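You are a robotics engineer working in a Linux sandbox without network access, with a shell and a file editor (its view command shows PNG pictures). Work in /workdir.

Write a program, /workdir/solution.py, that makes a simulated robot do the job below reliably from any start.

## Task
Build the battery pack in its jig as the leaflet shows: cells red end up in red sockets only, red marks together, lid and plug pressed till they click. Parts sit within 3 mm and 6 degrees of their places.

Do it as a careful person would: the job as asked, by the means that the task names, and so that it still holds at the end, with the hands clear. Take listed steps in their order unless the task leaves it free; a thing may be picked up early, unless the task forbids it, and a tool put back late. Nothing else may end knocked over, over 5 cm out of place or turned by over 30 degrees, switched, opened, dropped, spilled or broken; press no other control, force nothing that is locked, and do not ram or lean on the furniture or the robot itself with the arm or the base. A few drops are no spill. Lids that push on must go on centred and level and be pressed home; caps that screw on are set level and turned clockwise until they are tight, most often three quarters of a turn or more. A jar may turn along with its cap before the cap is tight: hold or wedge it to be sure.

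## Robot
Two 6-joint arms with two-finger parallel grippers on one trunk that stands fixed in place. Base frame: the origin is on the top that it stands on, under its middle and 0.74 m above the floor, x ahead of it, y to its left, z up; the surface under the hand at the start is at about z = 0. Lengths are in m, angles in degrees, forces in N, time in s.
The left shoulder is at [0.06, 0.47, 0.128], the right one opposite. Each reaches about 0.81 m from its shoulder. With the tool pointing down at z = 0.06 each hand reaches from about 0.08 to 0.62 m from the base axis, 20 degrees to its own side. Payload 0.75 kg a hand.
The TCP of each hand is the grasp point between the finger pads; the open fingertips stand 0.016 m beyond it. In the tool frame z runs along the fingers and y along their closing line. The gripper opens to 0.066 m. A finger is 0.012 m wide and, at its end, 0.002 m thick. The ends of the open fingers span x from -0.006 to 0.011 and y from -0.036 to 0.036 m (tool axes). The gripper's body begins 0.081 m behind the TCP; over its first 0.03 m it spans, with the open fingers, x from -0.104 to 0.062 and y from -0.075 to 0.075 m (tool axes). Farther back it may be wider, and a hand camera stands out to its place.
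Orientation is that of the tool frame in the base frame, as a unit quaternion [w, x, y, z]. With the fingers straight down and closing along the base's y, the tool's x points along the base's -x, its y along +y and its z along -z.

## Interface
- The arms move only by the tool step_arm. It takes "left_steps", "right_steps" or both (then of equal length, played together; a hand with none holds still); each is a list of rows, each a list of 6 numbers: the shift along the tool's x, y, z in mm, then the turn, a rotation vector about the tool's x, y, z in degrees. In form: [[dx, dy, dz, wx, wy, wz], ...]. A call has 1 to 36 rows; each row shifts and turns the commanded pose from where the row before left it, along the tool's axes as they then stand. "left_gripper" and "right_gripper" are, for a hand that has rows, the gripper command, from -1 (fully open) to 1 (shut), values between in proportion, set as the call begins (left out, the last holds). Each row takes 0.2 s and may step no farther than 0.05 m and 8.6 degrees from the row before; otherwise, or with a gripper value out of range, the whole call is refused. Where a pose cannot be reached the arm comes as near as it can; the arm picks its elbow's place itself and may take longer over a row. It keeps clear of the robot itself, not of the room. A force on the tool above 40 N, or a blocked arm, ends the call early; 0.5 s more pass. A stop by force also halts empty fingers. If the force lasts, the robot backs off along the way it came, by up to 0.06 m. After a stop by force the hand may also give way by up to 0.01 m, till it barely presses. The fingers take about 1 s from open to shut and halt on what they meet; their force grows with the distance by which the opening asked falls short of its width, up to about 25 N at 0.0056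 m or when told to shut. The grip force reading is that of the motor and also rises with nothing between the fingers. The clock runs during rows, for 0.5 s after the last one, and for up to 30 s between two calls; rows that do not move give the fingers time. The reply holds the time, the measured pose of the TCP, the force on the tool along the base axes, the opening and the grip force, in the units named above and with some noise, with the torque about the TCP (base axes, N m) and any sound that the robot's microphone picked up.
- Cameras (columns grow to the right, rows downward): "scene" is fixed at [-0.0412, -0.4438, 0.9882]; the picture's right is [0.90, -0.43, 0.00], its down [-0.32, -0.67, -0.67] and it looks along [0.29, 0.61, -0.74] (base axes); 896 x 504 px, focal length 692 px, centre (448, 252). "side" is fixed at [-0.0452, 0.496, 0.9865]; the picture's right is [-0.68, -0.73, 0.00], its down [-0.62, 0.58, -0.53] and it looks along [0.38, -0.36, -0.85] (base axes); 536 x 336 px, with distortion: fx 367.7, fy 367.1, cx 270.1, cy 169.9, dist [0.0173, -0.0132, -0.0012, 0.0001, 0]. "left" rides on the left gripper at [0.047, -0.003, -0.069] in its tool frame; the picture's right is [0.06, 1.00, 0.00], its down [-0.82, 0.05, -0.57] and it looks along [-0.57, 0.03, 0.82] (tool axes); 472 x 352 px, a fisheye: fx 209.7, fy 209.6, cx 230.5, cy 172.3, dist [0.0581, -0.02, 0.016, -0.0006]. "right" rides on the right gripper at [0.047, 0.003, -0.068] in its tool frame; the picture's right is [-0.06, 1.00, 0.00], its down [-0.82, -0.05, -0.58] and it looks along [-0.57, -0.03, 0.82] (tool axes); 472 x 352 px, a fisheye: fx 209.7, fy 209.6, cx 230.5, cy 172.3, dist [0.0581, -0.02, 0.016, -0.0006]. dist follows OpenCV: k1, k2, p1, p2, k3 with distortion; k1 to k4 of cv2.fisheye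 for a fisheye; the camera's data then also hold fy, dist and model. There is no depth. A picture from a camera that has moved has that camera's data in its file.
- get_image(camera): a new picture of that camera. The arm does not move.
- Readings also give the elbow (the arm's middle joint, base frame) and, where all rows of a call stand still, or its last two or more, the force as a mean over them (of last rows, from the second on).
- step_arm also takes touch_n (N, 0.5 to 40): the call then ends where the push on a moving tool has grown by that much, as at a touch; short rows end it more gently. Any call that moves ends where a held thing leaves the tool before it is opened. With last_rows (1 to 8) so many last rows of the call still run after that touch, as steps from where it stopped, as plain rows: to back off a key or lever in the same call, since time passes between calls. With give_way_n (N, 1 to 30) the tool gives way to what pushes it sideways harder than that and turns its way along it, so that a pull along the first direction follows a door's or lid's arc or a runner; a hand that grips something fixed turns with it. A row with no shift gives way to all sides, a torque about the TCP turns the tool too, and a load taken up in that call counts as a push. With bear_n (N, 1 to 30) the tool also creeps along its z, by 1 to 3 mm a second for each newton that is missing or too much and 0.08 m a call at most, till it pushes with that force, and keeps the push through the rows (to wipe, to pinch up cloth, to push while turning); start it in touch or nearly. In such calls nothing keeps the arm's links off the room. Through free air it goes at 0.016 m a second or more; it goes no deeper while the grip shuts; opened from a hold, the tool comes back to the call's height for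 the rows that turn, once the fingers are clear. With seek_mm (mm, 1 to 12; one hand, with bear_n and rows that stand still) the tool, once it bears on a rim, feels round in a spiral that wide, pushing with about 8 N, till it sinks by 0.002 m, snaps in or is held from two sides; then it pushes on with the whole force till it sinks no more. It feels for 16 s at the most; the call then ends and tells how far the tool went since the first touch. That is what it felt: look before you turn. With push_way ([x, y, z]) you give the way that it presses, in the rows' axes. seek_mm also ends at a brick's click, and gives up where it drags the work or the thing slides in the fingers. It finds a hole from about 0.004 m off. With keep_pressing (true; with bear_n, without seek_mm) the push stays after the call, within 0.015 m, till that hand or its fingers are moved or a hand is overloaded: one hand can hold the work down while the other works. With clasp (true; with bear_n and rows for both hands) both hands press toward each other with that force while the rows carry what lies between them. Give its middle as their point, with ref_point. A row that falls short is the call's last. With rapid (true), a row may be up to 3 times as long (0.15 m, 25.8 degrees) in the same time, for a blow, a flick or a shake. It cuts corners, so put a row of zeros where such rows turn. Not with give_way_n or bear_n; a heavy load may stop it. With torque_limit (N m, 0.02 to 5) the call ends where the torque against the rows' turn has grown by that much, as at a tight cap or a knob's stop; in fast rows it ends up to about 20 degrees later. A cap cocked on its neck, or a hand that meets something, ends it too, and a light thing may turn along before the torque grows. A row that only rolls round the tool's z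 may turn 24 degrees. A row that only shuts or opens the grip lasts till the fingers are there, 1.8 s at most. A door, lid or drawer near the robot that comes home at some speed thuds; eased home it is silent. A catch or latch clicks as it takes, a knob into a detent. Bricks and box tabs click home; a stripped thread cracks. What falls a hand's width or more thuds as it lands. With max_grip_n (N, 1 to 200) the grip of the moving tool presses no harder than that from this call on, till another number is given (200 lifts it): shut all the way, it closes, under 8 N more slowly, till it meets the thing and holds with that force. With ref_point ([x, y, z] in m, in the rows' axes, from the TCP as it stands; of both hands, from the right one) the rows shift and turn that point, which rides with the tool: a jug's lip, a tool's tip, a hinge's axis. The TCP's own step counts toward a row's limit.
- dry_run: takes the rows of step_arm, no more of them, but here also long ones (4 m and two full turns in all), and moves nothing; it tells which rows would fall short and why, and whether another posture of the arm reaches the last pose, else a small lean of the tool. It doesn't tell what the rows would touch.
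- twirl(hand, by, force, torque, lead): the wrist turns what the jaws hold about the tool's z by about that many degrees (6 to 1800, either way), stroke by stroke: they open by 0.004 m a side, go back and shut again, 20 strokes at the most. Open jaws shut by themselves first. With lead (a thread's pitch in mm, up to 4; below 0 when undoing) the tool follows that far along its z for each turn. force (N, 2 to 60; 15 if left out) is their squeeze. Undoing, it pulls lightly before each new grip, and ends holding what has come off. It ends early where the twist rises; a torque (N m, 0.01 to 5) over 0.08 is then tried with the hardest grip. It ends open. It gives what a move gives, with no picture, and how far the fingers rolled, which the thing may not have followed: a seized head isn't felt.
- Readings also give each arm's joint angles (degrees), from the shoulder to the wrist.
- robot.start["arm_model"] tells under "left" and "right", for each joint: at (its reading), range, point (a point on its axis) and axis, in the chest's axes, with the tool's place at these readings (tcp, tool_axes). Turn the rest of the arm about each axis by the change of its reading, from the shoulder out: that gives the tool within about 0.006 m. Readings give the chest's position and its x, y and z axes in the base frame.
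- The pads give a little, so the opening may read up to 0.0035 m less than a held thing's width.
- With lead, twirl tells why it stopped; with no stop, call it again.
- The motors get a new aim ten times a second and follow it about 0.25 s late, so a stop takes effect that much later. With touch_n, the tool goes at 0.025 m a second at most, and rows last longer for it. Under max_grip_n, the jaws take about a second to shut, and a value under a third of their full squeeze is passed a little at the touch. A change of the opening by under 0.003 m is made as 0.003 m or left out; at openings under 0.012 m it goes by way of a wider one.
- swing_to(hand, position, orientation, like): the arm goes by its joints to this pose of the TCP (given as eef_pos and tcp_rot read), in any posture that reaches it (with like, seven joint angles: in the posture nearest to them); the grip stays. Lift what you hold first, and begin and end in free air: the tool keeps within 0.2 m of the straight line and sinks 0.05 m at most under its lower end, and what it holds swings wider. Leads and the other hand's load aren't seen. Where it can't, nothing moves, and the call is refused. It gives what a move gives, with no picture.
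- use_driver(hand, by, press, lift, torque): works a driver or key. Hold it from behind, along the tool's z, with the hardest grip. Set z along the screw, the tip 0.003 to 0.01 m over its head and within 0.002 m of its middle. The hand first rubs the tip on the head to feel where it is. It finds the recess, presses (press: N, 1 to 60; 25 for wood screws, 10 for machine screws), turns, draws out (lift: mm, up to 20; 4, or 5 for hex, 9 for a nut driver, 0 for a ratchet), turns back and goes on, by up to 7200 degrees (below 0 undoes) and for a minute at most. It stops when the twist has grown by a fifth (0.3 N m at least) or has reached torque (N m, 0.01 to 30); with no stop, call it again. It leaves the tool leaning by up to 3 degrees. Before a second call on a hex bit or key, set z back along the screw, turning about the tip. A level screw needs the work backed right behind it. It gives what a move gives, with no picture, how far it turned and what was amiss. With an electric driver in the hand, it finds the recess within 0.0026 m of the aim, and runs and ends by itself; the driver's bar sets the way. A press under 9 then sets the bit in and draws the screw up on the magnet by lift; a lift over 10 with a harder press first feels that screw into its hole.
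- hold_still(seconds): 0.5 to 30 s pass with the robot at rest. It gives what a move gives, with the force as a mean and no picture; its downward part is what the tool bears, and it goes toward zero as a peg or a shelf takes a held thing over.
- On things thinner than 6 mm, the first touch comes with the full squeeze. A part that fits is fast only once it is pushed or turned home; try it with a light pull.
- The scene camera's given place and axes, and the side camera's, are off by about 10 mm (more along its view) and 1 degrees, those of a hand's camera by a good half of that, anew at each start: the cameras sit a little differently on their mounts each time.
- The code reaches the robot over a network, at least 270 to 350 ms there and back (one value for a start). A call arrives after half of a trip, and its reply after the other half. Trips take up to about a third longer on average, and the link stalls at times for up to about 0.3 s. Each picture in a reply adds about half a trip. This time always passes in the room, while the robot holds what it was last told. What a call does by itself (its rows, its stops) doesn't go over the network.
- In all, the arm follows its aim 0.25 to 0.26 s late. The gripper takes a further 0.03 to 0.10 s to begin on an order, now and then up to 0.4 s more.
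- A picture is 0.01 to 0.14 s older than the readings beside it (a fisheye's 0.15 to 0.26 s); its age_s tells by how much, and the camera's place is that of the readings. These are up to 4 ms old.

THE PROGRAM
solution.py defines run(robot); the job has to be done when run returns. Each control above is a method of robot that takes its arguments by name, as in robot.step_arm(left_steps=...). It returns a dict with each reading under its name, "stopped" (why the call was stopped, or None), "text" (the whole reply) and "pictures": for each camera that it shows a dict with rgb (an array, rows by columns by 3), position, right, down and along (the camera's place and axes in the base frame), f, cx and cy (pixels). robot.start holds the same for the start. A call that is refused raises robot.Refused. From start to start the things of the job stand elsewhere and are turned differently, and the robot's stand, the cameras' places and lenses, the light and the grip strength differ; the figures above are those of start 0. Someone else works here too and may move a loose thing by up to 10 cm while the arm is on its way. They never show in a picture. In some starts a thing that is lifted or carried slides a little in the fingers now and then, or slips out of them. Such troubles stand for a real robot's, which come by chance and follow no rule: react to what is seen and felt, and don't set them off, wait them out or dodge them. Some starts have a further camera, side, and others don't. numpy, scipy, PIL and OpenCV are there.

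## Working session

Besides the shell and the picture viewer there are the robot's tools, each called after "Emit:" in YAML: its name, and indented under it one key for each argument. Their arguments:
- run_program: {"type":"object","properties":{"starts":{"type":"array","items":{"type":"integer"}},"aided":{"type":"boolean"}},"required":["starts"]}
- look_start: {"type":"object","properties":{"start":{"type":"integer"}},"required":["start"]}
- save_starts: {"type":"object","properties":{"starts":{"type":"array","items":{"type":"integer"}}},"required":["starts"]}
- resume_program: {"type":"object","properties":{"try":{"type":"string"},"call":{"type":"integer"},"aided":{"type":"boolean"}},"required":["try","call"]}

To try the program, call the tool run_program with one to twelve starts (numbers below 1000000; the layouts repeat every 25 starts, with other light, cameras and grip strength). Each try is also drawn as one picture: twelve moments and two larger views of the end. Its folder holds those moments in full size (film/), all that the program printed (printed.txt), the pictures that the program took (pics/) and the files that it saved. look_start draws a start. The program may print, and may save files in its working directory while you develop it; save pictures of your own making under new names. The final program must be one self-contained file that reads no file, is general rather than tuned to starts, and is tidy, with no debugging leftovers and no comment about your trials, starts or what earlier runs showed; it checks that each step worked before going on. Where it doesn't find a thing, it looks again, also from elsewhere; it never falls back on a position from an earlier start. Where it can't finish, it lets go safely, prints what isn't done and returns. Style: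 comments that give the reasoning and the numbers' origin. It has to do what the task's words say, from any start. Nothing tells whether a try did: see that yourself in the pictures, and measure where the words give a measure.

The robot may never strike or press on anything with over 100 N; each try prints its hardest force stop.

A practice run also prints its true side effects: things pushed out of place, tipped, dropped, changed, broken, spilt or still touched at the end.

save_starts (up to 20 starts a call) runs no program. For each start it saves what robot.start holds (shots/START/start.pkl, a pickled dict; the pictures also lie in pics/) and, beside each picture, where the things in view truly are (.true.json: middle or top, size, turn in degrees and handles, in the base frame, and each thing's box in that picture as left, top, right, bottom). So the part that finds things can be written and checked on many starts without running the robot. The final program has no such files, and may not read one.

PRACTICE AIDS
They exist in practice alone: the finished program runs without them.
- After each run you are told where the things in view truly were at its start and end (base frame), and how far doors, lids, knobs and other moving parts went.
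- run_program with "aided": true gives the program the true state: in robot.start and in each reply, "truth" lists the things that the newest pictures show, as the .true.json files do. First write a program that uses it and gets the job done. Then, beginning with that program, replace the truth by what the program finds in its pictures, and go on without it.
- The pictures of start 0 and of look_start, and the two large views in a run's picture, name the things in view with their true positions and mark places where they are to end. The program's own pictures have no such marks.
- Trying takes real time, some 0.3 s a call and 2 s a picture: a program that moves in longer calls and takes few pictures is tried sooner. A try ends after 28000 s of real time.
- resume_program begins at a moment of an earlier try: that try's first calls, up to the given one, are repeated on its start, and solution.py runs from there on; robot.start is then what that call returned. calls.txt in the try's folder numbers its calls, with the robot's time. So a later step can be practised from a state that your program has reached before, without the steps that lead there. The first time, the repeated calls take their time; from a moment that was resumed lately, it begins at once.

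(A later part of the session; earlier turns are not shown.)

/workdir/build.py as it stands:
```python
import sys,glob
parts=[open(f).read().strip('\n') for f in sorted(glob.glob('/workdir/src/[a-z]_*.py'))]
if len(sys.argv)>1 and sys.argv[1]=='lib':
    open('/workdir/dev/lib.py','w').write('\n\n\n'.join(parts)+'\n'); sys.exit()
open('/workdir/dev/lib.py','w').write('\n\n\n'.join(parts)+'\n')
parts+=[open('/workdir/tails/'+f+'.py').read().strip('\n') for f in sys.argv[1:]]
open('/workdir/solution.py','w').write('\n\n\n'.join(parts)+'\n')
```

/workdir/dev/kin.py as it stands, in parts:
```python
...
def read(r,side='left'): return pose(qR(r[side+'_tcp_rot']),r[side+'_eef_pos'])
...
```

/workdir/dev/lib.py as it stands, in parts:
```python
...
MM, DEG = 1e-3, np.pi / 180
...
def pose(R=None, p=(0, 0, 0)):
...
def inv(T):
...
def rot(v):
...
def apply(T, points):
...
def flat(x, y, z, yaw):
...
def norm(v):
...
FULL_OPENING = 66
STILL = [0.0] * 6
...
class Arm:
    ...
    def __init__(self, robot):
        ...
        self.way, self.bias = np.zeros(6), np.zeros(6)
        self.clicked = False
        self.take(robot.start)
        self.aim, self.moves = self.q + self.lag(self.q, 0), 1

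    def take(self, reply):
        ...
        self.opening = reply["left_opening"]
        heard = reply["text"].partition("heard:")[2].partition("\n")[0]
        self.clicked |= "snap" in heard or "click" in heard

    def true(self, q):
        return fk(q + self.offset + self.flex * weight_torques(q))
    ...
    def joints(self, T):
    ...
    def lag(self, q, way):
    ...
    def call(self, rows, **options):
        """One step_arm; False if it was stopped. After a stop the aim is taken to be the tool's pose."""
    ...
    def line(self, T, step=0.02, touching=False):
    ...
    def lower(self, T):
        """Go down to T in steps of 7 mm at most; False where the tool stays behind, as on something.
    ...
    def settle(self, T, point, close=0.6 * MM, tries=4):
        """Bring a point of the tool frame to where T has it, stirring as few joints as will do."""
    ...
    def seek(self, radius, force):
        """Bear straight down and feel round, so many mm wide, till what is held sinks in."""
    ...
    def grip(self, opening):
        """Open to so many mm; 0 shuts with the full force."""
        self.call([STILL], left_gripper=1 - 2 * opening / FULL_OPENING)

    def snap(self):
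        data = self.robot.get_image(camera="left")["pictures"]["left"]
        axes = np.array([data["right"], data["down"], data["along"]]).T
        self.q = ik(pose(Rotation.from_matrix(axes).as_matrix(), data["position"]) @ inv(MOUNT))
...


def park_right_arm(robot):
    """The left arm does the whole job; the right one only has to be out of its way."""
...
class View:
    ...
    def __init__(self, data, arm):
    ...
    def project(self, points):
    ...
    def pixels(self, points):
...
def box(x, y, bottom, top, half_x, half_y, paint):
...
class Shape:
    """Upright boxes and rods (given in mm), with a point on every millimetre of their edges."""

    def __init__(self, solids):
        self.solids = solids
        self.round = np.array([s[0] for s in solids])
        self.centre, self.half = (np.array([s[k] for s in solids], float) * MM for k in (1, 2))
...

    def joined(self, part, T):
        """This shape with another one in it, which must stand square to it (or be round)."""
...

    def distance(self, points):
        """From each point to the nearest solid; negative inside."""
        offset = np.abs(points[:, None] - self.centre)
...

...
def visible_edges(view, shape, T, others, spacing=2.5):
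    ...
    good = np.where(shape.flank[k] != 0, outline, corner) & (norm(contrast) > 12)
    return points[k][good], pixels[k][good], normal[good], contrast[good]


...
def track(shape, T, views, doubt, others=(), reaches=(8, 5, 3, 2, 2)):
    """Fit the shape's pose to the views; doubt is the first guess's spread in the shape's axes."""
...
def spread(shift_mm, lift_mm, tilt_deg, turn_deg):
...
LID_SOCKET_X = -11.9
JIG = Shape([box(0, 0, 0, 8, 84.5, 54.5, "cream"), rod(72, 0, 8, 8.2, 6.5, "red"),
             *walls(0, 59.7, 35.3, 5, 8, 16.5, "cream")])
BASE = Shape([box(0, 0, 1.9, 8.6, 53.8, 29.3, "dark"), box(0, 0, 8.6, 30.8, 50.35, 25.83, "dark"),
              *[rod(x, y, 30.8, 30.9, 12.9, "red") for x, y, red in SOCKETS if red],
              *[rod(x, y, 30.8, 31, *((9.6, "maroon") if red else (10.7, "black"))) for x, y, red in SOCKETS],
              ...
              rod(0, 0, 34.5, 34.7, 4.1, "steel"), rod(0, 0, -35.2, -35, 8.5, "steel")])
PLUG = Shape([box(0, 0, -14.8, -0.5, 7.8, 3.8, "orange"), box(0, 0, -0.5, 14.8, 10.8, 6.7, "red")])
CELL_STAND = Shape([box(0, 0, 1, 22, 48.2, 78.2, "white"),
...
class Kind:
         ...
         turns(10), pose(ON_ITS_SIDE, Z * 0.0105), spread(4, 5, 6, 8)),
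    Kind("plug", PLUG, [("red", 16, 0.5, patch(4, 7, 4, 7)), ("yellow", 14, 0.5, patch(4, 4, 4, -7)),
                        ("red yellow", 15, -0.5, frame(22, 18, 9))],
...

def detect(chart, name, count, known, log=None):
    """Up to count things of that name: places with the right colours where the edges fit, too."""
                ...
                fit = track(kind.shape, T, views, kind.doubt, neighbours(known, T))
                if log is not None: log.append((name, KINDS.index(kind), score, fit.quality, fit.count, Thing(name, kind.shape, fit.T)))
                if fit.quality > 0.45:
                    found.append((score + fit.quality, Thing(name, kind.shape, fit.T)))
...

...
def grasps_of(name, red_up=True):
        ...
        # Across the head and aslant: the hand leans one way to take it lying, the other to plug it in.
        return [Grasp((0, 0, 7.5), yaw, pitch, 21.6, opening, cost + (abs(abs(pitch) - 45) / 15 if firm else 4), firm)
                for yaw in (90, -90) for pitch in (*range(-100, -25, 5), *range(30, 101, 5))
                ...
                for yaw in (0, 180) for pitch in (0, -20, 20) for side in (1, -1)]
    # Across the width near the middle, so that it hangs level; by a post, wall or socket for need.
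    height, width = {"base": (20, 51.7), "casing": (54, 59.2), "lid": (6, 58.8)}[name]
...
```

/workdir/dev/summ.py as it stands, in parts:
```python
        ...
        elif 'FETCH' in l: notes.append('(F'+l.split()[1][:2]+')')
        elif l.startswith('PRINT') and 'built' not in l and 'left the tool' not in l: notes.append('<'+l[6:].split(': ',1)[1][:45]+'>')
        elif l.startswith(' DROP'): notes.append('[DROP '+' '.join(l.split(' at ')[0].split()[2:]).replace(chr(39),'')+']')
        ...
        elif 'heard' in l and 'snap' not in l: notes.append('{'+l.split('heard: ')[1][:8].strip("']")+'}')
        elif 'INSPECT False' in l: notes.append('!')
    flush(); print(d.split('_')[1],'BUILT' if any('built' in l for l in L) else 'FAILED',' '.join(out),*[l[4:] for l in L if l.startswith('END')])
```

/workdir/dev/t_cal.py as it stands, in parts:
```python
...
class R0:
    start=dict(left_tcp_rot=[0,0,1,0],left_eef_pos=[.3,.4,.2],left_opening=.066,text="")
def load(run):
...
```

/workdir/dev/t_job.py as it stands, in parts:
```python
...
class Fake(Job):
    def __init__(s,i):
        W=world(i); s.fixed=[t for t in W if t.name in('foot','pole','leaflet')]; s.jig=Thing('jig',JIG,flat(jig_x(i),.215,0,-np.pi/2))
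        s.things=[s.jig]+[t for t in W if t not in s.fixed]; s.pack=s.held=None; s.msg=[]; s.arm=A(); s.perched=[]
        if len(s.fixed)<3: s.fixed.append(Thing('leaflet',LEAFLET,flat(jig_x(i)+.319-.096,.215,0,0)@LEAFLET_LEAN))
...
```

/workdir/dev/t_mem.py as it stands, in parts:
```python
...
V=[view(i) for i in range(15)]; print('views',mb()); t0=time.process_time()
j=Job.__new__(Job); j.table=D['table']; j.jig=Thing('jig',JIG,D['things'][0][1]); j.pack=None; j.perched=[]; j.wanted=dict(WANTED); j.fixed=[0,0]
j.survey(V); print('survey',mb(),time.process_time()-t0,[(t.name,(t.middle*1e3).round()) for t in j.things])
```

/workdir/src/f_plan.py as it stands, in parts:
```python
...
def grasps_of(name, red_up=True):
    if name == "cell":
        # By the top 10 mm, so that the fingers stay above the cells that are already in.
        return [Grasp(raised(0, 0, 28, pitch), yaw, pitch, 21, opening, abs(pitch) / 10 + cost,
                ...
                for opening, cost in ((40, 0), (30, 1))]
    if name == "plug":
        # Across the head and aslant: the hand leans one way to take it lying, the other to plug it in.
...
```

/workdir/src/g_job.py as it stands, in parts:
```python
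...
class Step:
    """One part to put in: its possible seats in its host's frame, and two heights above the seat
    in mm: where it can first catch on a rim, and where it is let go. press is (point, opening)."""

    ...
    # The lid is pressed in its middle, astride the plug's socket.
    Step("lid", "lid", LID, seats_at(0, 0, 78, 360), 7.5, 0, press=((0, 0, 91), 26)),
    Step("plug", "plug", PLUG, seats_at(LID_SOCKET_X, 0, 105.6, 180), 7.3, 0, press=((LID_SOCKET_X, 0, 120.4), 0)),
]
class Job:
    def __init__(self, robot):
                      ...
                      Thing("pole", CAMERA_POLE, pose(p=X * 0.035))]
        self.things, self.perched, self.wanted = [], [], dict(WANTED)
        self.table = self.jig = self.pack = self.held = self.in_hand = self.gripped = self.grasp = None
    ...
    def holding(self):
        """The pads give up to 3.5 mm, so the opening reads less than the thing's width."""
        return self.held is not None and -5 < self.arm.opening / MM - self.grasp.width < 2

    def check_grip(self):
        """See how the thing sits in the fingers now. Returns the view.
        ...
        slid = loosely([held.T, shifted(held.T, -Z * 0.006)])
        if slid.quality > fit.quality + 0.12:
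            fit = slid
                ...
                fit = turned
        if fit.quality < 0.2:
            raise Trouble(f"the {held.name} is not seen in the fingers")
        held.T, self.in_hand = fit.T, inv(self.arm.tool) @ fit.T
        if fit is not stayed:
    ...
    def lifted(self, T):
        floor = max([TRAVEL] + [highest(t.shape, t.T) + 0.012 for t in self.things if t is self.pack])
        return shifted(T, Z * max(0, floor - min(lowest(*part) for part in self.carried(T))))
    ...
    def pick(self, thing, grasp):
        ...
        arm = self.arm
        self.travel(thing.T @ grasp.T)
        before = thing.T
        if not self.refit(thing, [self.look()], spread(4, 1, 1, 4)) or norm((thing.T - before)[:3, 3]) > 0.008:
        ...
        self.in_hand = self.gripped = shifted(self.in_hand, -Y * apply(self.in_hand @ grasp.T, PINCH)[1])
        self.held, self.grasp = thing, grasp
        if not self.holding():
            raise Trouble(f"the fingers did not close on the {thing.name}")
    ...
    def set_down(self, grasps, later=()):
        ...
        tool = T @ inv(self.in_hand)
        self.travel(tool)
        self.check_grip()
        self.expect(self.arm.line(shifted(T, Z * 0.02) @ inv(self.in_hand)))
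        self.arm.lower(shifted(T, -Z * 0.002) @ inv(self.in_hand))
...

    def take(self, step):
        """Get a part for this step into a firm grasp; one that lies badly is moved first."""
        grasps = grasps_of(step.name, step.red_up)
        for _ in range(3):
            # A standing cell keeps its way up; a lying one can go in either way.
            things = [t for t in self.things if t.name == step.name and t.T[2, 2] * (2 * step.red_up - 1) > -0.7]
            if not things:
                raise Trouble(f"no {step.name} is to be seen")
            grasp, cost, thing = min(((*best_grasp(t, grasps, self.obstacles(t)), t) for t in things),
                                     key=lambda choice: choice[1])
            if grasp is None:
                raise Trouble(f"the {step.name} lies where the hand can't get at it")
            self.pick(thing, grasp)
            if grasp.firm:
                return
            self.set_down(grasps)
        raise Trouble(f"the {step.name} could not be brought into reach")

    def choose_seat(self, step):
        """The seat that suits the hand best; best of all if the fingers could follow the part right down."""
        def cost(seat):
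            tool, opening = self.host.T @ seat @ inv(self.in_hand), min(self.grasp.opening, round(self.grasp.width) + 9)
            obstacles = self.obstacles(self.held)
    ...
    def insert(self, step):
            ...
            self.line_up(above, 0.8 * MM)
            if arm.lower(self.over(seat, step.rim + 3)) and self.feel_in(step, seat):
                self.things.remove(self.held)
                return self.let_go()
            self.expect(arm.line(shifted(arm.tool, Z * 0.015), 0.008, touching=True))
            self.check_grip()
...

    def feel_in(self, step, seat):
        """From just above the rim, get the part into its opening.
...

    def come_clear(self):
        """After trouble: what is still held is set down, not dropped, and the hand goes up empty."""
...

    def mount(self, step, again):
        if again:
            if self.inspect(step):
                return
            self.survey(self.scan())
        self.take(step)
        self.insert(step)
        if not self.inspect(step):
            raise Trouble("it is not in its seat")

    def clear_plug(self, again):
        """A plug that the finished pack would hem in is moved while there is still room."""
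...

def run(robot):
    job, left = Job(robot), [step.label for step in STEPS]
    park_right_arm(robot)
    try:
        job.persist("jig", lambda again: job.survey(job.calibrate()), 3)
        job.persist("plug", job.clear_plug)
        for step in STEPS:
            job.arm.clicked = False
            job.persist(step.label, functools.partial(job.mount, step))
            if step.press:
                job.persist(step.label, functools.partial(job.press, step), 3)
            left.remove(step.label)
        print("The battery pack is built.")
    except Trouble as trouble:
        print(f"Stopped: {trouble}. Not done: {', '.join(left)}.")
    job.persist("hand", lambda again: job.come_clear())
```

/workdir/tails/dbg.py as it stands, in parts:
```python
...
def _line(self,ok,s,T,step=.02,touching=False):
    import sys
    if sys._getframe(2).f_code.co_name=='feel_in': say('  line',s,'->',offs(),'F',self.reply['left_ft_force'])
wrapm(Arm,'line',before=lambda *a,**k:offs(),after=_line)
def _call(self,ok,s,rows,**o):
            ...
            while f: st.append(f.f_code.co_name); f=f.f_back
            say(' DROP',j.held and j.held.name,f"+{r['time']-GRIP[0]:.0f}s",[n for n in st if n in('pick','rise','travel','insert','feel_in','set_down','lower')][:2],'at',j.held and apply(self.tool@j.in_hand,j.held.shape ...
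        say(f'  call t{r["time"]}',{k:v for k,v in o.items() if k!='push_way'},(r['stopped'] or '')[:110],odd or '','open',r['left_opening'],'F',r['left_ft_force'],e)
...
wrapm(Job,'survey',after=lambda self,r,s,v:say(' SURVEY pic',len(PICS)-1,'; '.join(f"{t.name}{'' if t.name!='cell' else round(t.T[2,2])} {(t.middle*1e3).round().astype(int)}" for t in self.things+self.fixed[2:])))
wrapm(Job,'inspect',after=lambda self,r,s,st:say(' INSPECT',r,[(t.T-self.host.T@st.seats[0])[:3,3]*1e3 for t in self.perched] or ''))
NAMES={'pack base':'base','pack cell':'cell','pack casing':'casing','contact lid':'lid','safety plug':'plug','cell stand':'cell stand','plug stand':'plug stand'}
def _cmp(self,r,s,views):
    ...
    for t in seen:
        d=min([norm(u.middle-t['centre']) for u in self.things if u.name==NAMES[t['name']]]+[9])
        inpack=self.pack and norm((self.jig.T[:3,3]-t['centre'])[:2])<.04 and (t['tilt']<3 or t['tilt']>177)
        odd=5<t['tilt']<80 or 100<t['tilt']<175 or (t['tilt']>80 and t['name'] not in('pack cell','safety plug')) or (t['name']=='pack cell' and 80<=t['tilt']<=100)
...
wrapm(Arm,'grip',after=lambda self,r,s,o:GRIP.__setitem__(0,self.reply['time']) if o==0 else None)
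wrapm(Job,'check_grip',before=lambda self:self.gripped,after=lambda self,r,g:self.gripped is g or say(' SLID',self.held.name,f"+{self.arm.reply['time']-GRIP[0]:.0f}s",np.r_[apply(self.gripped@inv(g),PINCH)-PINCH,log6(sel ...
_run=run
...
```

View /tmp/s.png

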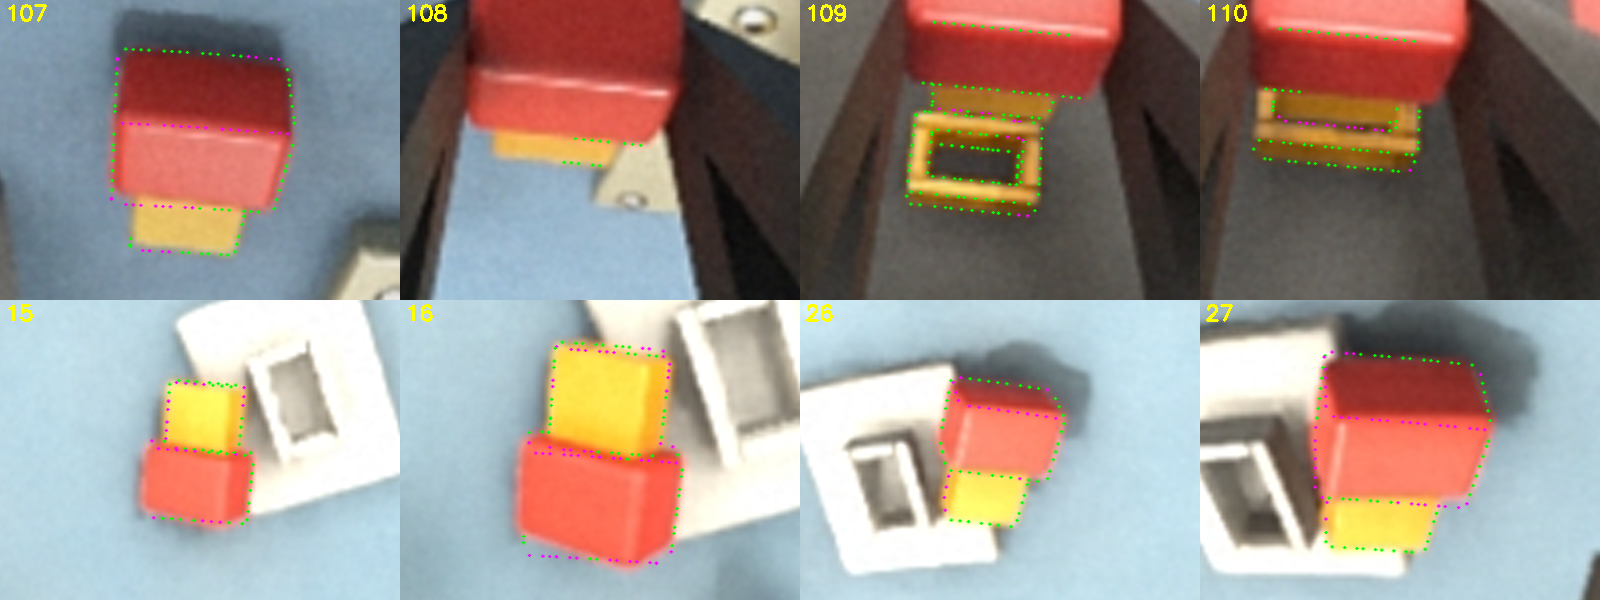

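```bash
cd /workdir && grep -E "PICK plug|PRINT|SETDOWN|SLID plug" runs/018_start12/log.txt | sed -n 11,30p | cut -c1-120; python dev/tru.py 018_start12 plug 124,125,126,127 | cut -c1-170; grep -o "plug stand[^;]*" runs/018_start12/log.txt | tr '\n' ' '; python - <<'E'
import sys; sys.path.insert(0,'/workdir')
import lay
for i in range(25):
    for t in lay.things(i):
        if t['name']=='safety plug' and t['centre'][2]>.0075: print(i,t['centre'],t['tilt'],t['yaw'],t['foot_top_z'],t['size']); break
E
python dev/show.py 018_start12 124,125,126,127 1.6 4 400
```

```text
 PICK plug [479.5 380.    6.7] firm 21.6 40 tilt 40 cost 3.0 q [  8.  29. 102. -45.  64. -56.]
PRINT plug: the plug is not where it was
 PICK plug [466.3 376.7  12.8] FETCH 29.6 40 tilt 8 cost 5.3 q [-15.  18. 107.   6.  49. -20.]
 SLID plug +2s [-8.8  0.5 12.8  0.  -0.9  0.1] pic 141
 SETDOWN plug [480.2 380.6   6.7]
 PICK plug [480.2 380.6   6.7] firm 21.6 40 tilt 40 cost 2.8 q [  8.  29. 102. -45.  64. -56.]
PRINT plug: the plug is not where it was
 PICK plug [471.8 379.5  10.4] FETCH 29.6 40 tilt 21 cost 5.4 q [-15.  13. 119.  12.  29. -23.]
 SLID plug +2s [-1.6  0.5  4.8 -2.7 -0.5 -0.7] pic 158
 SETDOWN plug [480.3 379.8   6.7]
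 PICK plug [480.3 379.8   6.7] firm 21.6 40 tilt 40 cost 2.8 q [  8.  29. 102. -45.  64. -57.]
PRINT plug: the plug is not where it was
 PICK plug [470.5 379.1  11.1] FETCH 29.6 40 tilt 20 cost 5.3 q [-14.  13. 118.   8.  29. -17.]
 SLID plug +2s [-3.5  0.4  5.6 -2.5  0.  -0.5] pic 175
 SLID plug +8s [ 0.1 -0.6  0.3 -4.1 -1.  -2.2] pic 176
 SETDOWN plug [480.4 379.5   6.7]
 PICK plug [480.4 379.5   6.7] firm 21.6 40 tilt 40 cost 2.8 q [  8.  29. 102. -45.  64. -57.]
PRINT plug: the plug is not where it was
 PICK plug [469.  378.1  11.2] firm 21.6 30 tilt 34 cost 5.0 q [  5.  22. 110. -43.  54. -53.]
PRINT plug: the plug is not where it was
124 fit [456.97 376.38   9.12] (np.float64(91.3), np.float64(0.53)) true (array([453.91, 377.88,  11.28]), 90, -117.0, [0.0, 0.022])
125 fit [460.75 374.01  29.14] (np.float64(91.6), np.float64(0.63)) true (array([452.88, 375.86,  41.27]), 90, -128.0, [0.03, 0.052])
126 fit [481.89 379.88 121.58] (np.float64(85.0), np.float64(0.88)) true (array([473.86, 377.62, 138.28]), 88, -15.0, [0.126, 0.151])
127 fit [478.85 377.14   6.72] (np.float64(90.0), np.float64(0.21)) true (array([468.9 , 376.76,  11.28]), 90, -93.0, [0.0, 0.022])
plug stand [430 375   8] plug stand [429 375   7] plug stand [421 378   7] plug stand [421 377   7] plug stand [421 377   8] plug stand [421 377   7] plug stand [421 377   8] plug stand [421 377   8] plug stand [421 377   8] plug stand [421 377   8] 1 [0.471, 0.38, 0.01] 76 -149.0 [-0.003, 0.023] [0.022, 0.014, 0.03]
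6 [0.474, 0.391, 0.012] 90 -19.0 [0.0, 0.024] [0.022, 0.014, 0.03]
7 [0.415, 0.299, 0.015] 90 -23.0 [0.008, 0.022] [0.022, 0.014, 0.03]
9 [0.423, 0.39, 0.013] 90 -40.0 [0.006, 0.02] [0.022, 0.014, 0.03]
12 [0.465, 0.382, 0.012] 90 150.0 [0.0, 0.023] [0.022, 0.014, 0.03]
15 [0.523, 0.389, 0.011] 96 97.0 [0.0, 0.022] [0.022, 0.014, 0.03]
24 [0.472, 0.412, 0.011] 90 119.0 [0.0, 0.023] [0.022, 0.014, 0.03]
```

```bash
cd /workdir && python - <<'E'
p='/workdir/src/c_view.py'; s=open(p).read()
s=s.replace('''    def __init__(self, solids):
        self.solids = solids
''','''    def __init__(self, solids, bevel=0):
        self.solids, self.bevel = solids, bevel * MM
''')
s=s.replace('''    def distance(self, points):
''','''    def rounded(self, k, eye):
        """How far rounding the boxes' edges shifts these edge points, as seen from the eye."""
        out = np.sign(self.points[k] - self.centre[self.owner[k]]) * (self.tangents[k] == 0)
        across = np.cross(self.tangents[k], eye - self.points[k])
        across *= np.sign((across * out).sum(1, keepdims=True)) / norm(across)[:, None]
        outline = (across * out >= 0).all(1, keepdims=True)
        return self.bevel * (np.where(outline, across, out / np.sqrt(2)) - out)

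    def distance(self, points):
''')
s=s.replace('''    return points[k][good], pixels[k][good], normal[good], contrast[good]''','''    points = points[k[good]] + shape.rounded(k[good], inv(T)[:3, 3])
    return points, view.project(apply(T, points)), normal[good], contrast[good]''')
open(p,'w').write(s)
E
python build.py lib; cat > dev/t_plug.py <<'E'
from held2 import *
import lib
np.set_printoptions(precision=1)
data=[]
for r in sorted(glob.glob('/workdir/runs/01[78]*/log.pkl')):
    run=r.split('/')[3]
    if run.endswith(('12','16')) or run=='017_start14': continue
    D,arm,view=loadrun(run); A=aligner(D)
    for i,p in enumerate(D['pics']):
        f=[x for x in p['fits'] if x[3]=='plug' and x[4]>.55]
        if f:
            t=truth_near(D,A,i,'plug',f[0][1][:3,3]); 
            if t is None: continue
            c=apply(A,np.array(t['centre'])); T=f[0][1].copy()
            if norm(c-T[:3,3])>.007: continue
            T[:3,3]=c; v=view(i); v.rgb=None
            data.append((run[4:],i,v,T,[(shp(m),U) for m,U in f[0][2] if m!='plug'],p['opening']<.03))
def ev(sh,verbose=False):
    out={}
    for run,i,v,T,oth,held in data:
        f=track(sh,T,[v],spread(4,4,5,5),oth,(5,3,2,2)); ray=T[:3,3]-v.camera[:3,3]; d=norm(ray)
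        out.setdefault(held,[]).append(((f.T-T)[:3,3]@ray/d*1e3*.09/d,f.quality,run))
    return ' | '.join(f"{'held' if h else 'free'} n{len(o)} depth {np.mean([x[0] for x in o]):.1f}+-{np.std([x[0] for x in o]):.1f} q{np.mean([x[1] for x in o]):.3f}" for h,o in sorted(out.items()))
if __name__=='__main__':
  print('old',ev(PLUG))
  for e in (0,.15):
    for b in (0,.6,1.2,1.8):
        print(e,b,ev(Shape([box(0,0,-15+e,-.3,8-e,4-e,'orange'),box(0,0,-.3,15-e,11-e,7-e,'red')],b)))
E
python dev/t_plug.py
```

```text
old free n54 depth -0.3+-0.7 q0.812 | held n42 depth 1.5+-1.6 q0.831
0 0 free n54 depth 0.7+-0.9 q0.810 | held n42 depth 3.1+-2.2 q0.797
0 0.6 free n54 depth 0.4+-0.8 q0.826 | held n42 depth 2.0+-1.8 q0.814
0 1.2 free n54 depth -0.0+-0.8 q0.816 | held n42 depth 0.7+-1.6 q0.813
0 1.8 free n54 depth -0.4+-0.8 q0.817 | held n42 depth -0.4+-1.4 q0.814
0.15 0 free n54 depth 0.0+-0.7 q0.811 | held n42 depth 2.0+-1.9 q0.815
0.15 0.6 free n54 depth -0.3+-0.7 q0.805 | held n42 depth 0.8+-1.6 q0.828
0.15 1.2 free n54 depth -0.7+-0.8 q0.794 | held n42 depth -0.4+-1.4 q0.829
0.15 1.8 free n54 depth -1.1+-0.8 q0.793 | held n42 depth -1.5+-1.5 q0.835
```

```bash
cd /workdir && python - <<'E'
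p='/workdir/src/d_parts.py'; s=open(p).read()
s=s.replace('PLUG = Shape([box(0, 0, -14.8, -0.5, 7.8, 3.8, "orange"), box(0, 0, -0.5, 14.8, 10.8, 6.7, "red")])',
 'PLUG = Shape([box(0, 0, -15, -0.3, 7.95, 3.95, "orange"), box(0, 0, -0.3, 15, 10.95, 6.95, "red")], bevel=1.4)')
open(p,'w').write(s)

p='/workdir/src/e_find.py'; s=open(p).read()
a=s.index('    Kind("plug", PLUG'); b=s.index(']\nWANTED')
s=s[:a]+'''    # The plug lies on its broad or its narrow side, or leans on something between the two.
    *[Kind("plug", PLUG, [("red", top, 0.5, patch(4, half, 4, 7)), ("yellow", top - 2, 0.5, patch(4, half - 3, 4, -7)),
                          ("red yellow", top - 1, -0.5, frame(22, half + 11, 9))],
           turns(15), pose(ON_ITS_SIDE @ rot(Z * roll * DEG), Z * (top - half) * MM), spread(4, 5, 12, 12))
      for roll, top, half in ((0, 16, 7), (90, 20, 5), (45, 20, 7), (-45, 20, 7))],
'''+s[b:]
s=s.replace("pose(ON_ITS_SIDE @ rot(Z * roll * DEG), Z * (top - half) * MM)","pose(ON_ITS_SIDE @ rot(Z * roll * DEG), Z * (top - 8) * MM)")
s=s.replace("def detect(chart, name, count, known, log=None):","def detect(chart, name, count, known):")
s=s.replace("                if log is not None: log.append((name, KINDS.index(kind), score, fit.quality, fit.count, Thing(name, kind.shape, fit.T)))\n","")
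open(p,'w').write(s)

p='/workdir/src/f_plan.py'; s=open(p).read()
a=s.index('        return [Grasp((0, 0, 7.5), yaw'); b=s.index('    # Across the width near the middle')
s=s[:a]+'''        # For need it is taken end to end, however it is rolled, and laid flat.
        return [Grasp((0, 0, 7.5), yaw, pitch, width, round(width) + room,
                      cost + (abs(abs(pitch) - 45) / 15 if firm else 4), firm)
                for yaw, width in ((90, 21.9), (-90, 21.9), (0, 13.9), (180, 13.9))
                for pitch in (*range(-100, -25, 5), *range(30, 101, 5))
                for room, cost in ((18, 0), (8, 1)) for firm in [abs(pitch) <= 60]] + \\
               [Grasp((0, 0, 1), yaw, pitch, 30, 42, 5 + abs(pitch) / 10, False, pose(ON_ITS_SIDE.T @ rot(X * roll)))
                for yaw in (90, -90) for pitch in (0, -20, 20) for roll in turns(90)]
'''+s[b:]
open(p,'w').write(s)

p='/workdir/src/b_arm.py'; s=open(p).read()
s=s.replace("        self.clicked = False\n","        self.clicked = self.dropped = False\n")
s=s.replace('''        heard = reply["text"].partition("heard:")[2].partition("\\n")[0]
        self.clicked |= "snap" in heard or "click" in heard
''','''        self.dropped |= "left the tool" in (reply["stopped"] or "")
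        self.listen(reply)

    def listen(self, reply):
        heard = reply["text"].partition("heard:")[2].partition("\\n")[0]
        self.clicked |= "snap" in heard or "click" in heard
''')
s=s.replace('''        data = self.robot.get_image(camera="left")["pictures"]["left"]
''','''        reply = self.robot.get_image(camera="left")
        self.listen(reply)
        data = reply["pictures"]["left"]
''')
s=s.replace('''        self.call([STILL], left_gripper''','''        self.dropped = False
        self.call([STILL], left_gripper''')
open(p,'w').write(s)
E
python - <<'E'
import sys; sys.path.insert(0,'/workdir/dev')
import subprocess; subprocess.run(['python','/workdir/build.py','lib'])
from lib import *
print(ON_ITS_SIDE.round())
g=grasps_of('plug')[-12:]
for x in g[::1][:4]: print(x.T[:3,1].round(2),x.T[:3,2].round(2))
E
```

```text
[[ 0. -0.  1.]
 [ 1.  0.  0.]
 [-0.  1.  0.]]
[ 0. -0.  1.] [ 0. -1. -0.]
[0. 0. 1.] [ 1.  0. -0.]
[-0. -0.  1.] [0. 1. 0.]
[-0. -0.  1.] [-1.  0.  0.]
```

```bash
cd /workdir && python - <<'E'
p='/workdir/src/g_job.py'; s=open(p).read()
def rep(a,b,n=1):
    global s
    assert s.count(a)>=1,a
    s=s.replace(a,b)
def between(a,b,new):
    global s
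    i=s.index(a); j=s.index(b,i) if b else len(s)
    s=s[:i]+new+s[j:]

rep('''press=((0, 0, 91), 26)''','''press=(13, 26)''')
rep('''press=((LID_SOCKET_X, 0, 120.4), 0)''','''press=(15, 0)''')
rep('''    in mm: where it can first catch on a rim, and where it is let go. press is (point, opening)."""''',
    '''    in mm: where it can first catch on a rim, and where it is let go. A part that latches has
    press: the height of its top in its own frame and the fingers' opening for pressing it, in mm."""''')
rep('''        return self.held is not None and -5 < self.arm.opening / MM - self.grasp.width < 2''',
    '''        return self.held and not self.arm.dropped and -5 < self.arm.opening / MM - self.grasp.width < 2''')
rep('''    def check_grip(self):''','''    def check_grip(self, least=0.2):''')
rep('''        if fit.quality < 0.2:
            raise Trouble(f"the {held.name} is not seen in the fingers")
        held.T''','''        if fit.quality < least:
            raise Trouble(f"the {held.name} is not seen in the fingers")
        held.T''')
rep('''        if slid.quality > fit.quality + 0.12:''','''        if slid.quality > max(fit.quality + 0.12, 0.35):''')
rep('''        floor = max([TRAVEL] + [highest(t.shape, t.T) + 0.012 for t in self.things if t is self.pack])''',
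    '''        floor = max([TRAVEL] + [highest(t.shape, t.T) + 0.012 for t in self.things + self.unsure if t is not self.held])''')
rep("self.perched","self.unsure")
rep('''        self.travel(thing.T @ grasp.T)
''','''        self.travel(shifted(thing.T @ grasp.T, Z * 0.05))
''')
rep('''        self.held, self.grasp = thing, grasp
''','''        self.held, self.grasp, self.unsure = thing, grasp, []
''')
rep('''        self.travel(tool)
        self.check_grip()
''','''        self.travel(tool)
        self.check_grip(least=0)
''')
between('    def take(self, step):','    def choose_seat(self, step):','''    def take(self, step):
        """Get a part for this step into a firm grasp; one that lies badly is moved first."""
        def cost(thing):
            grasp, least = best_grasp(thing, grasps, self.obstacles(thing))
            # Cells that stand the right way up go first, since a lying one can serve either way.
            return least + 20 * (1 - thing.T[2, 2] * (1 if step.red_up else -1)), grasp, thing

        grasps = grasps_of(step.name, step.red_up)
        for _ in range(3):
            choices = [cost(thing) for thing in self.things if thing.name == step.name]
            if not choices:
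                raise Trouble(f"no {step.name} is to be seen")
            _, grasp, thing = min(choices, key=lambda choice: choice[0])
            if grasp is None:
                raise Trouble(f"the {step.name} lies where the hand can't get at it")
            self.pick(thing, grasp)
            if grasp.firm:
                return
            self.set_down(grasps)
        raise Trouble(f"the {step.name} could not be brought into reach")

''')
rep('''                self.things.remove(self.held)
                return self.let_go()''','''                self.things.remove(self.held)
                self.unsure = [self.held]
                return self.let_go()''')
rep('''            if arm.lower(self.over(seat, step.rim + 3)) and self.feel_in(step, seat):''',
'''            put_in = self.plug_in if step.name == "plug" else self.feel_in
            if arm.lower(self.over(seat, step.rim + 3)) and put_in(step, seat):''')
between('    def feel_in(self, step, seat):','    def come_clear(self):','''    def aim(self, step, seat):
        """Look again and line the part up 3 mm over the rim. There is no room for a large correction."""
        self.refit_host([self.check_grip()])
        start = self.over(seat, step.rim + 3)
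        near = norm((start - self.arm.tool)[:2, 3]) < 4 * MM and angle_between(start, self.arm.tool) < 4 * DEG
        if near:
            self.line_up(start, 0.5 * MM)
        return near

    def move_to_height(self, seat, height):
        self.arm.line(shifted(self.arm.tool, Z * (height - self.height(seat)) * MM), 0.004, touching=True)

    def feel_in(self, step, seat):
        """From just above the rim, get the part into its opening.

        The joints stick and slip by about 1 mm at the hand, which is all the play the parts have.
        So a miss is normal: lift and aim anew; if that doesn't help, feel round on the rim.
        """
        arm = self.arm
        for radius in (0, 0, 0, 3, 0, 4):
            if not self.aim(step, seat):
                return False
            arm.line(self.over(seat, step.rim - 6.5), 0.004, touching=True)
            depth = step.rim - self.height(seat)
            entered = depth > 5.5 or depth > 3.5 and arm.reply["left_ft_force"][2] < 7
            if radius and not entered and not arm.clicked:
                arm.seek(radius, 9)
                entered = step.rim - self.height(seat) > 5
            if entered and not arm.clicked:
                self.move_to_height(seat, step.let_go or -3)
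                self.check_grip()
            if arm.clicked or entered and self.height(seat) < step.let_go + 4:
                return True
            self.move_to_height(seat, step.rim + 3)
        return False

    def plug_in(self, step, seat):
        """The plug meets its catch 2 mm in, so its height says little: feel round and push till it clicks.

        If it is held from the sides and still doesn't click, it is left standing, to be pressed.
        """
        arm = self.arm
        for radius in (2, 3, 4):
            if not self.aim(step, seat):
                return False
            arm.line(self.over(seat, step.rim - 5), 0.004, touching=True)
            if not arm.clicked:
                arm.seek(radius, 18)
            if arm.clicked or radius > 2 and "it sank" in (arm.reply["stopped"] or ""):
                return True
            self.move_to_height(seat, step.rim + 3)
        return False

    def inspect(self, step):
        """Look at the seat from two sides. Returns the views, the part if it is seen there, and
        how many mm it is above the seat (inf unless it is level and within 2.5 mm sideways)."""
        seat = self.host.T @ step.seats[0]
        views = self.views_from([looking_at(apply(seat, step.shape.middle), hand(*np.array(angles) * DEG), 0.2)
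                                 for angles in SEAT_VIEWS])
        fit = max((self.fit(Thing(step.name, step.shape, shifted(seat, Z * up * MM)), views, spread(2, 4, 3, 3),
                            (8, 5, 3, 2, 2)) for up in (0, step.rim / 2, step.rim)), key=lambda f: f.quality)
        if fit.quality < 0.45:
            return views, None, np.inf
        off = (fit.T - seat)[:3, 3] / MM
        true = norm(off[:2]) < 2.5 and fit.T[:3, 2] @ seat[:3, 2] > np.cos(6 * DEG)
        return views, Thing(step.name, step.shape, fit.T), off[2] if true else np.inf

    def press(self, part, top, opening):
        """Push down with the fingertips till it clicks. The arm gives 1 mm to 1.5 N, so 26 mm is 39 N."""
        arm = self.arm
        arm.grip(opening)
        touch = flat(*part.T[:3, 3], heading(self.pack.T)) @ Grasp((0, 0, top + 3.5), 0, 0, 0, 0, 0).T
        self.travel(shifted(touch, Z * 0.012))
        self.expect(arm.line(shifted(touch, Z * 0.008)))
        arm.settle(shifted(touch, Z * 0.008), PINCH)
        for depth in range(2, 27, 4):
            aim = arm.joints(shifted(touch, -Z * depth * MM))
            if not arm.play([aim + arm.lag(aim, arm.way) + arm.bias] * 3) or arm.clicked:
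                break
        arm.line(shifted(touch, Z * 0.03), 0.004, touching=True)
        arm.grip(FULL_OPENING)

    def secure(self, step):
        """Whether the part is home, after pressing if need be; it then counts as part of the pack.

        A click is proof. A part that looks home is never taken again: latched, it would lift the pack.
        """
        views, part, height = self.inspect(step)
        self.unsure, home = [part] if part else [], height < step.rim / 2
        if step.press and height < step.rim + 1.5:
            for _ in range(3 if home else 1):
                if not self.arm.clicked:
                    self.press(part, *step.press)
                    views, part, height = self.inspect(step)
                    self.unsure = [part] if part else []
        if not (home or height < step.rim / 2 or step.press and self.arm.clicked):
            return False
        if self.pack:
            self.pack.shape = self.pack.shape.joined(step.shape, step.seats[0])
        else:
            self.pack = Thing("pack", BASE, part.T)
            self.things.append(self.pack)
        self.things = [thing for thing in self.things if thing not in self.unsure]
        self.wanted[step.name] -= 1
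        self.unsure = []
        self.refit_host(views)
        return True

''')
rep('''        self.things = [thing for thing in self.things if thing not in self.unsure]
''','')
between('    def mount(self, step, again):','    def clear_plug','''    def mount(self, step, again):
        if again and self.secure(step):
            return
        if again or step.name in ("casing", "lid", "plug"):  # things may have been moved meanwhile
            self.survey(self.scan())
        self.take(step)
        self.insert(step)
        if not self.secure(step):
            raise Trouble("it is not in its seat")

''')
between('def run(robot):',None,'''def run(robot):
    job, left = Job(robot), [step.label for step in STEPS]
    park_right_arm(robot)
    try:
        job.persist("jig", lambda again: job.survey(job.calibrate()), 3)
        job.persist("plug", job.clear_plug)
        for step in STEPS:
            job.arm.clicked = False
            job.persist(step.label, functools.partial(job.mount, step))
            left.remove(step.label)
            if step.press and not job.arm.clicked:
                left.append(f"the click of the {step.label}")
    except Trouble as trouble:
        print(f"Stopped: {trouble}.")
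    with contextlib.suppress(Trouble):
        job.persist("hand", lambda again: job.come_clear(), 2)
    print(f"Not done: {', '.join(left)}." if left else "The battery pack is built.")
''')
# a perched part that secure() later finds home must not stay in the list of loose things
rep('''        views, part, height = self.inspect(step)
        self.unsure, home =''','''        self.things = [thing for thing in self.things if thing not in self.unsure]
        views, part, height = self.inspect(step)
        self.unsure, home =''')
open(p,'w').write(s)
p='/workdir/src/a_geom.py'; s=open(p).read(); s="import contextlib\n"+s; open(p,'w').write(s)

p='/workdir/src/f_plan.py'; s=open(p).read()
between('        # By the top 10 mm, so that','    if name == "plug":','''        # By the top 10 mm, so that the fingers stay above the cells that are already in. For need
        # it is taken by the other end or the middle, to be laid down and taken anew.
        right, wrong = (np.eye(4), UPSIDE_DOWN) if red_up else (UPSIDE_DOWN, np.eye(4))
        ways = [(right, 28, pitch, abs(pitch) / 10, True) for pitch in (0, -15, 15, -30, 30, -45, 45, -55, 55)] + \\
               [(wrong, 28, pitch, 12, False) for pitch in (-45, 45)] + \\
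               [(right, z, pitch, 9, False) for z in (-25, 0, 25) for pitch in (-110, -90, -70, 70, 90, 110)]
        return [Grasp(raised(0, 0, z, pitch), yaw, pitch, 21, opening, cost + tight, firm, frame)
                for frame, z, pitch, cost, firm in ways for yaw in range(0, 360, 15) for opening, tight in ((40, 0), (30, 1))]
''')
open(p,'w').write(s)

p='/workdir/tails/dbg.py'; s=open(p).read()
rep("say(' INSPECT',r,[(t.T-self.host.T@st.seats[0])[:3,3]*1e3 for t in self.perched] or ''))","say(' INSPECT',bool(r[2]<st.rim/2),round(r[2],1),r[1] and (r[1].T-self.host.T@st.seats[0])[:3,3]*1e3,'pic',len(PICS)-1))\nwrapm(Job,'press',after=lambda self,*a:say(' PRESS',self.arm.clicked,self.arm.reply['time']))")
rep("co_name=='feel_in'","co_name in('feel_in','plug_in','move_to_height')")
rep("before=lambda self:self.gripped,after=lambda self,r,g:","before=lambda self,**k:self.gripped,after=lambda self,r,g,**k:")
rep("d=min([norm(u.middle-t['centre'])","d=min([norm(u.middle-apply(A,np.array(t['centre'])))")
rep("norm((self.jig.T[:3,3]-t['centre'])[:2])<.04","norm((self.jig.T[:3,3]-apply(A,np.array(t['centre'])))[:2])<.04")
rep("    seen=[]\n","    seen=[]; A=pose(p=SHOULDER)@flat(0,0,0,wrap(heading(self.jig.T)+np.pi/2))@pose(p=-SHOULDER)\n")
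rep("'feel_in','set_down'","'feel_in','plug_in','set_down'")
open(p,'w').write(s)
p='/workdir/dev/summ.py'; s=open(p).read()
rep("'INSPECT False' in l: notes.append('!')","'INSPECT False' in l: notes.append('!')\n        elif l.startswith(' PRESS'): notes.append('P' if 'True' in l else 'p')")
rep("l[6:].split(': ',1)[1][:45]","l[6:].split(': ',1)[1][:35]")
rep("    flush(); print","    flush(); out=[re.sub(r'((?:[<\\[!(][^<>]*?){1,4}>)\\1+',r'\\1xN',o) for o in out]; print")
open(p,'w').write(s)
p='/workdir/dev/t_job.py'; s=open(p).read(); s=s.replace("s.perched","s.unsure"); open(p,'w').write(s)
p='/workdir/dev/t_mem.py'; s=open(p).read(); s=s.replace("j.perched","j.unsure"); open(p,'w').write(s)
E
python build.py dbg && cat > dev/t_det.py <<'E'
"""python dev/t_det.py NNN.. : first survey of logged tries against the truth"""
from tru import *
import glob
np.set_printoptions(precision=1)
def survey(D,V):
    j=Job.__new__(Job); j.table=D['table']; j.jig=Thing('jig',JIG,D['things'][0][1]); j.pack=None; j.unsure=[]; j.wanted=dict(WANTED); j.fixed=[0,0]; j.survey(V); return j
if __name__=='__main__':
 for pre in sys.argv[1:]:
  for r in sorted(glob.glob(f'/workdir/runs/{pre}*/log.pkl')):
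    run=r.split('/')[3]; D,arm,view=loadrun(run); A=aligner(D); j=survey(D,[view(i) for i in range(15)]); tr={}
    for p in D['pics'][:15]:
        for t in p['truth']:
            if t['name'] in NAMES: tr[(t['name'],*t['centre'])]=t
    E=[];msg=[]
    for t in tr.values():
        c=apply(A,np.array(t['centre'])); m=[x for x in j.things if x.name==NAMES[t['name']] and norm(x.middle-c)<.012]
        if not m: msg.append(('MISS',t['name'],t['centre'])); continue
        E.append((m[0].middle-c)*1e3)
        if t['name']=='safety plug': msg.append(('plug',E[-1],'roll',round(np.arcsin(min(1,abs(m[0].T[2,0])))/DEG),'tilt',round(np.arccos(m[0].T[2,2])/DEG),t['tilt'],t['foot_top_z']))
    print(run,len(j.things),'rms',np.sqrt(np.mean(np.square(E),0)),*msg,flush=True)
E
(python dev/t_det.py 017 > /tmp/a.txt &) ; python dev/t_det.py 018; cat /tmp/a.txt
```

```text
Traceback (most recent call last):
  File "/workdir/dev/t_det.py", line 10, in <module>
    run=r.split('/')[3]; D,arm,view=loadrun(run); A=aligner(D); j=survey(D,[view(i) for i in range(15)]); tr={}
                                    ~~~~~~~^^^^^
  File "/workdir/dev/show.py", line 6, in loadrun
    D=pickle.load(open(glob.glob(f'/workdir/runs/{run}*/log.pkl')[0],'rb')); arm=Arm(R0); arm.mount,arm.offset,arm.flex=D['cal']
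                                                                                 ~~~^^^^
  File "/workdir/dev/lib.py", line 187, in __init__
    self.take(robot.start)
    ~~~~~~~~~^^^^^^^^^^^^^
  File "/workdir/dev/lib.py", line 194, in take
    self.dropped |= "left the tool" in (reply["stopped"] or "")
                                        ~~~~~^^^^^^^^^^^
KeyError: 'stopped'
Traceback (most recent call last):
  File "/workdir/dev/t_det.py", line 10, in <module>
    run=r.split('/')[3]; D,arm,view=loadrun(run); A=aligner(D); j=survey(D,[view(i) for i in range(15)]); tr={}
                                    ~~~~~~~^^^^^
  File "/workdir/dev/show.py", line 6, in loadrun
    D=pickle.load(open(glob.glob(f'/workdir/runs/{run}*/log.pkl')[0],'rb')); arm=Arm(R0); arm.mount,arm.offset,arm.flex=D['cal']
                                                                                 ~~~^^^^
  File "/workdir/dev/lib.py", line 187, in __init__
    self.take(robot.start)
    ~~~~~~~~~^^^^^^^^^^^^^
  File "/workdir/dev/lib.py", line 194, in take
    self.dropped |= "left the tool" in (reply["stopped"] or "")
                                        ~~~~~^^^^^^^^^^^
KeyError: 'stopped'
```

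```bash
cd /workdir && sed -i 's/left_opening=.066,text=""/left_opening=.066,text="",stopped=None/' dev/t_cal.py; (python dev/t_det.py 017 > /tmp/a.txt 2>&1 &) ; python dev/t_det.py 018; cat /tmp/a.txt
```

```text
018_start10 13 rms [0.8 0.9 0.8] ('plug', array([ 0.7, -1. , -0.4]), 'roll', 9, 'tilt', 90, 90, [0.0, 0.014])
018_start12 13 rms [0.4 0.5 0.9] ('plug', array([-0.6, -0.4,  0.9]), 'roll', 31, 'tilt', 94, 90, [0.0, 0.023])
018_start14 13 rms [0.9 1.2 0.9] ('plug', array([-1.5,  1.7,  0.8]), 'roll', 4, 'tilt', 89, 90, [0.0, 0.014])
018_start15 13 rms [1.6 1.4 1.3] ('plug', array([-1.6,  2.8, -0.7]), 'roll', 30, 'tilt', 76, 96, [0.0, 0.022])
018_start16 13 rms [0.5 1.1 1. ] ('plug', array([-0.6,  0.4,  1. ]), 'roll', 4, 'tilt', 89, 90, [0.0, 0.014])
018_start7 13 rms [0.5 1.2 0.7] ('plug', array([0.4, 1.7, 0.1]), 'roll', 1, 'tilt', 90, 90, [0.008, 0.022])
018_start8 13 rms [0.4 0.5 1. ] ('plug', array([-0.2,  0.6,  0.7]), 'roll', 4, 'tilt', 89, 90, [0.0, 0.014])
018_start9 13 rms [0.6 0.9 1.7] ('plug', array([0.6, 0.4, 2.5]), 'roll', 2, 'tilt', 92, 90, [0.006, 0.02])
017_start11 13 rms [0.6 0.5 0.9] ('plug', array([-0.4,  0.2,  1.7]), 'roll', 0, 'tilt', 89, 90, [0.0, 0.014])
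017_start13 13 rms [2.1 2.  1.2] ('plug', array([ 2.2, -2.1, -0. ]), 'roll', 0, 'tilt', 91, 90, [0.0, 0.014])
017_start14 13 rms [0.3 0.5 0.9] ('plug', array([0.4, 0.7, 0.4]), 'roll', 1, 'tilt', 90, 90, [0.0, 0.014])
017_start6 13 rms [0.7 0.6 0.7] ('plug', array([-0.2,  0.5,  0.5]), 'roll', 32, 'tilt', 89, 90, [0.0, 0.024])
```

```bash
cd /workdir && grep -n "SURVEY" runs/018_start12/log.txt | cut -c1-22 | tr '\n' ' '; cat > dev/t_p12.py <<'E'
from t_det import *
D,arm,view=loadrun('018_start12'); ims=[]
for rng,close in ((range(15),(15,16)),(range(130,139),(139,140))):
    j=survey(D,[view(i) for i in rng]); p=[t for t in j.things if t.name=='plug'][0]
    print(p.middle*1e3,'roll',np.arcsin(abs(p.T[2,0]))/DEG)
    for i in close:
        v=view(i); f=j.fit(p,[v],spread(4,1,4,4),(8,5,3,2,2)); print(i,f.quality,np.arcsin(abs(f.T[2,0]))/DEG); ims.append(draw(v,[(PLUG,f.T)],4,400))
cv2.imwrite('/tmp/s.png',np.hstack(ims)[...,::-1])
E
python dev/t_p12.py
```

```text
1: SURVEY pic 14 jig [ 6: SURVEY pic 25 jig [ 12: SURVEY pic 36 jig  256: SURVEY pic 122 ji 276: SURVEY pic 138 ji 296: SURVEY pic 155 ji 316: SURVEY pic 172 ji 336: SURVEY pic 188 ji 345: SURVEY pic 201 ji 354: SURVEY pic 214 ji [455.3 377.5  13.1] roll 30.793261624616164
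15 0.6666666666666666 30.144869628133513
16 0.6181818181818182 29.103802873970988
[468.7 376.8  12.1] roll 88.2139259577792
139 0.7407407407407407 86.98628210318101
140 0.7752808988764045 88.97268685183157
```

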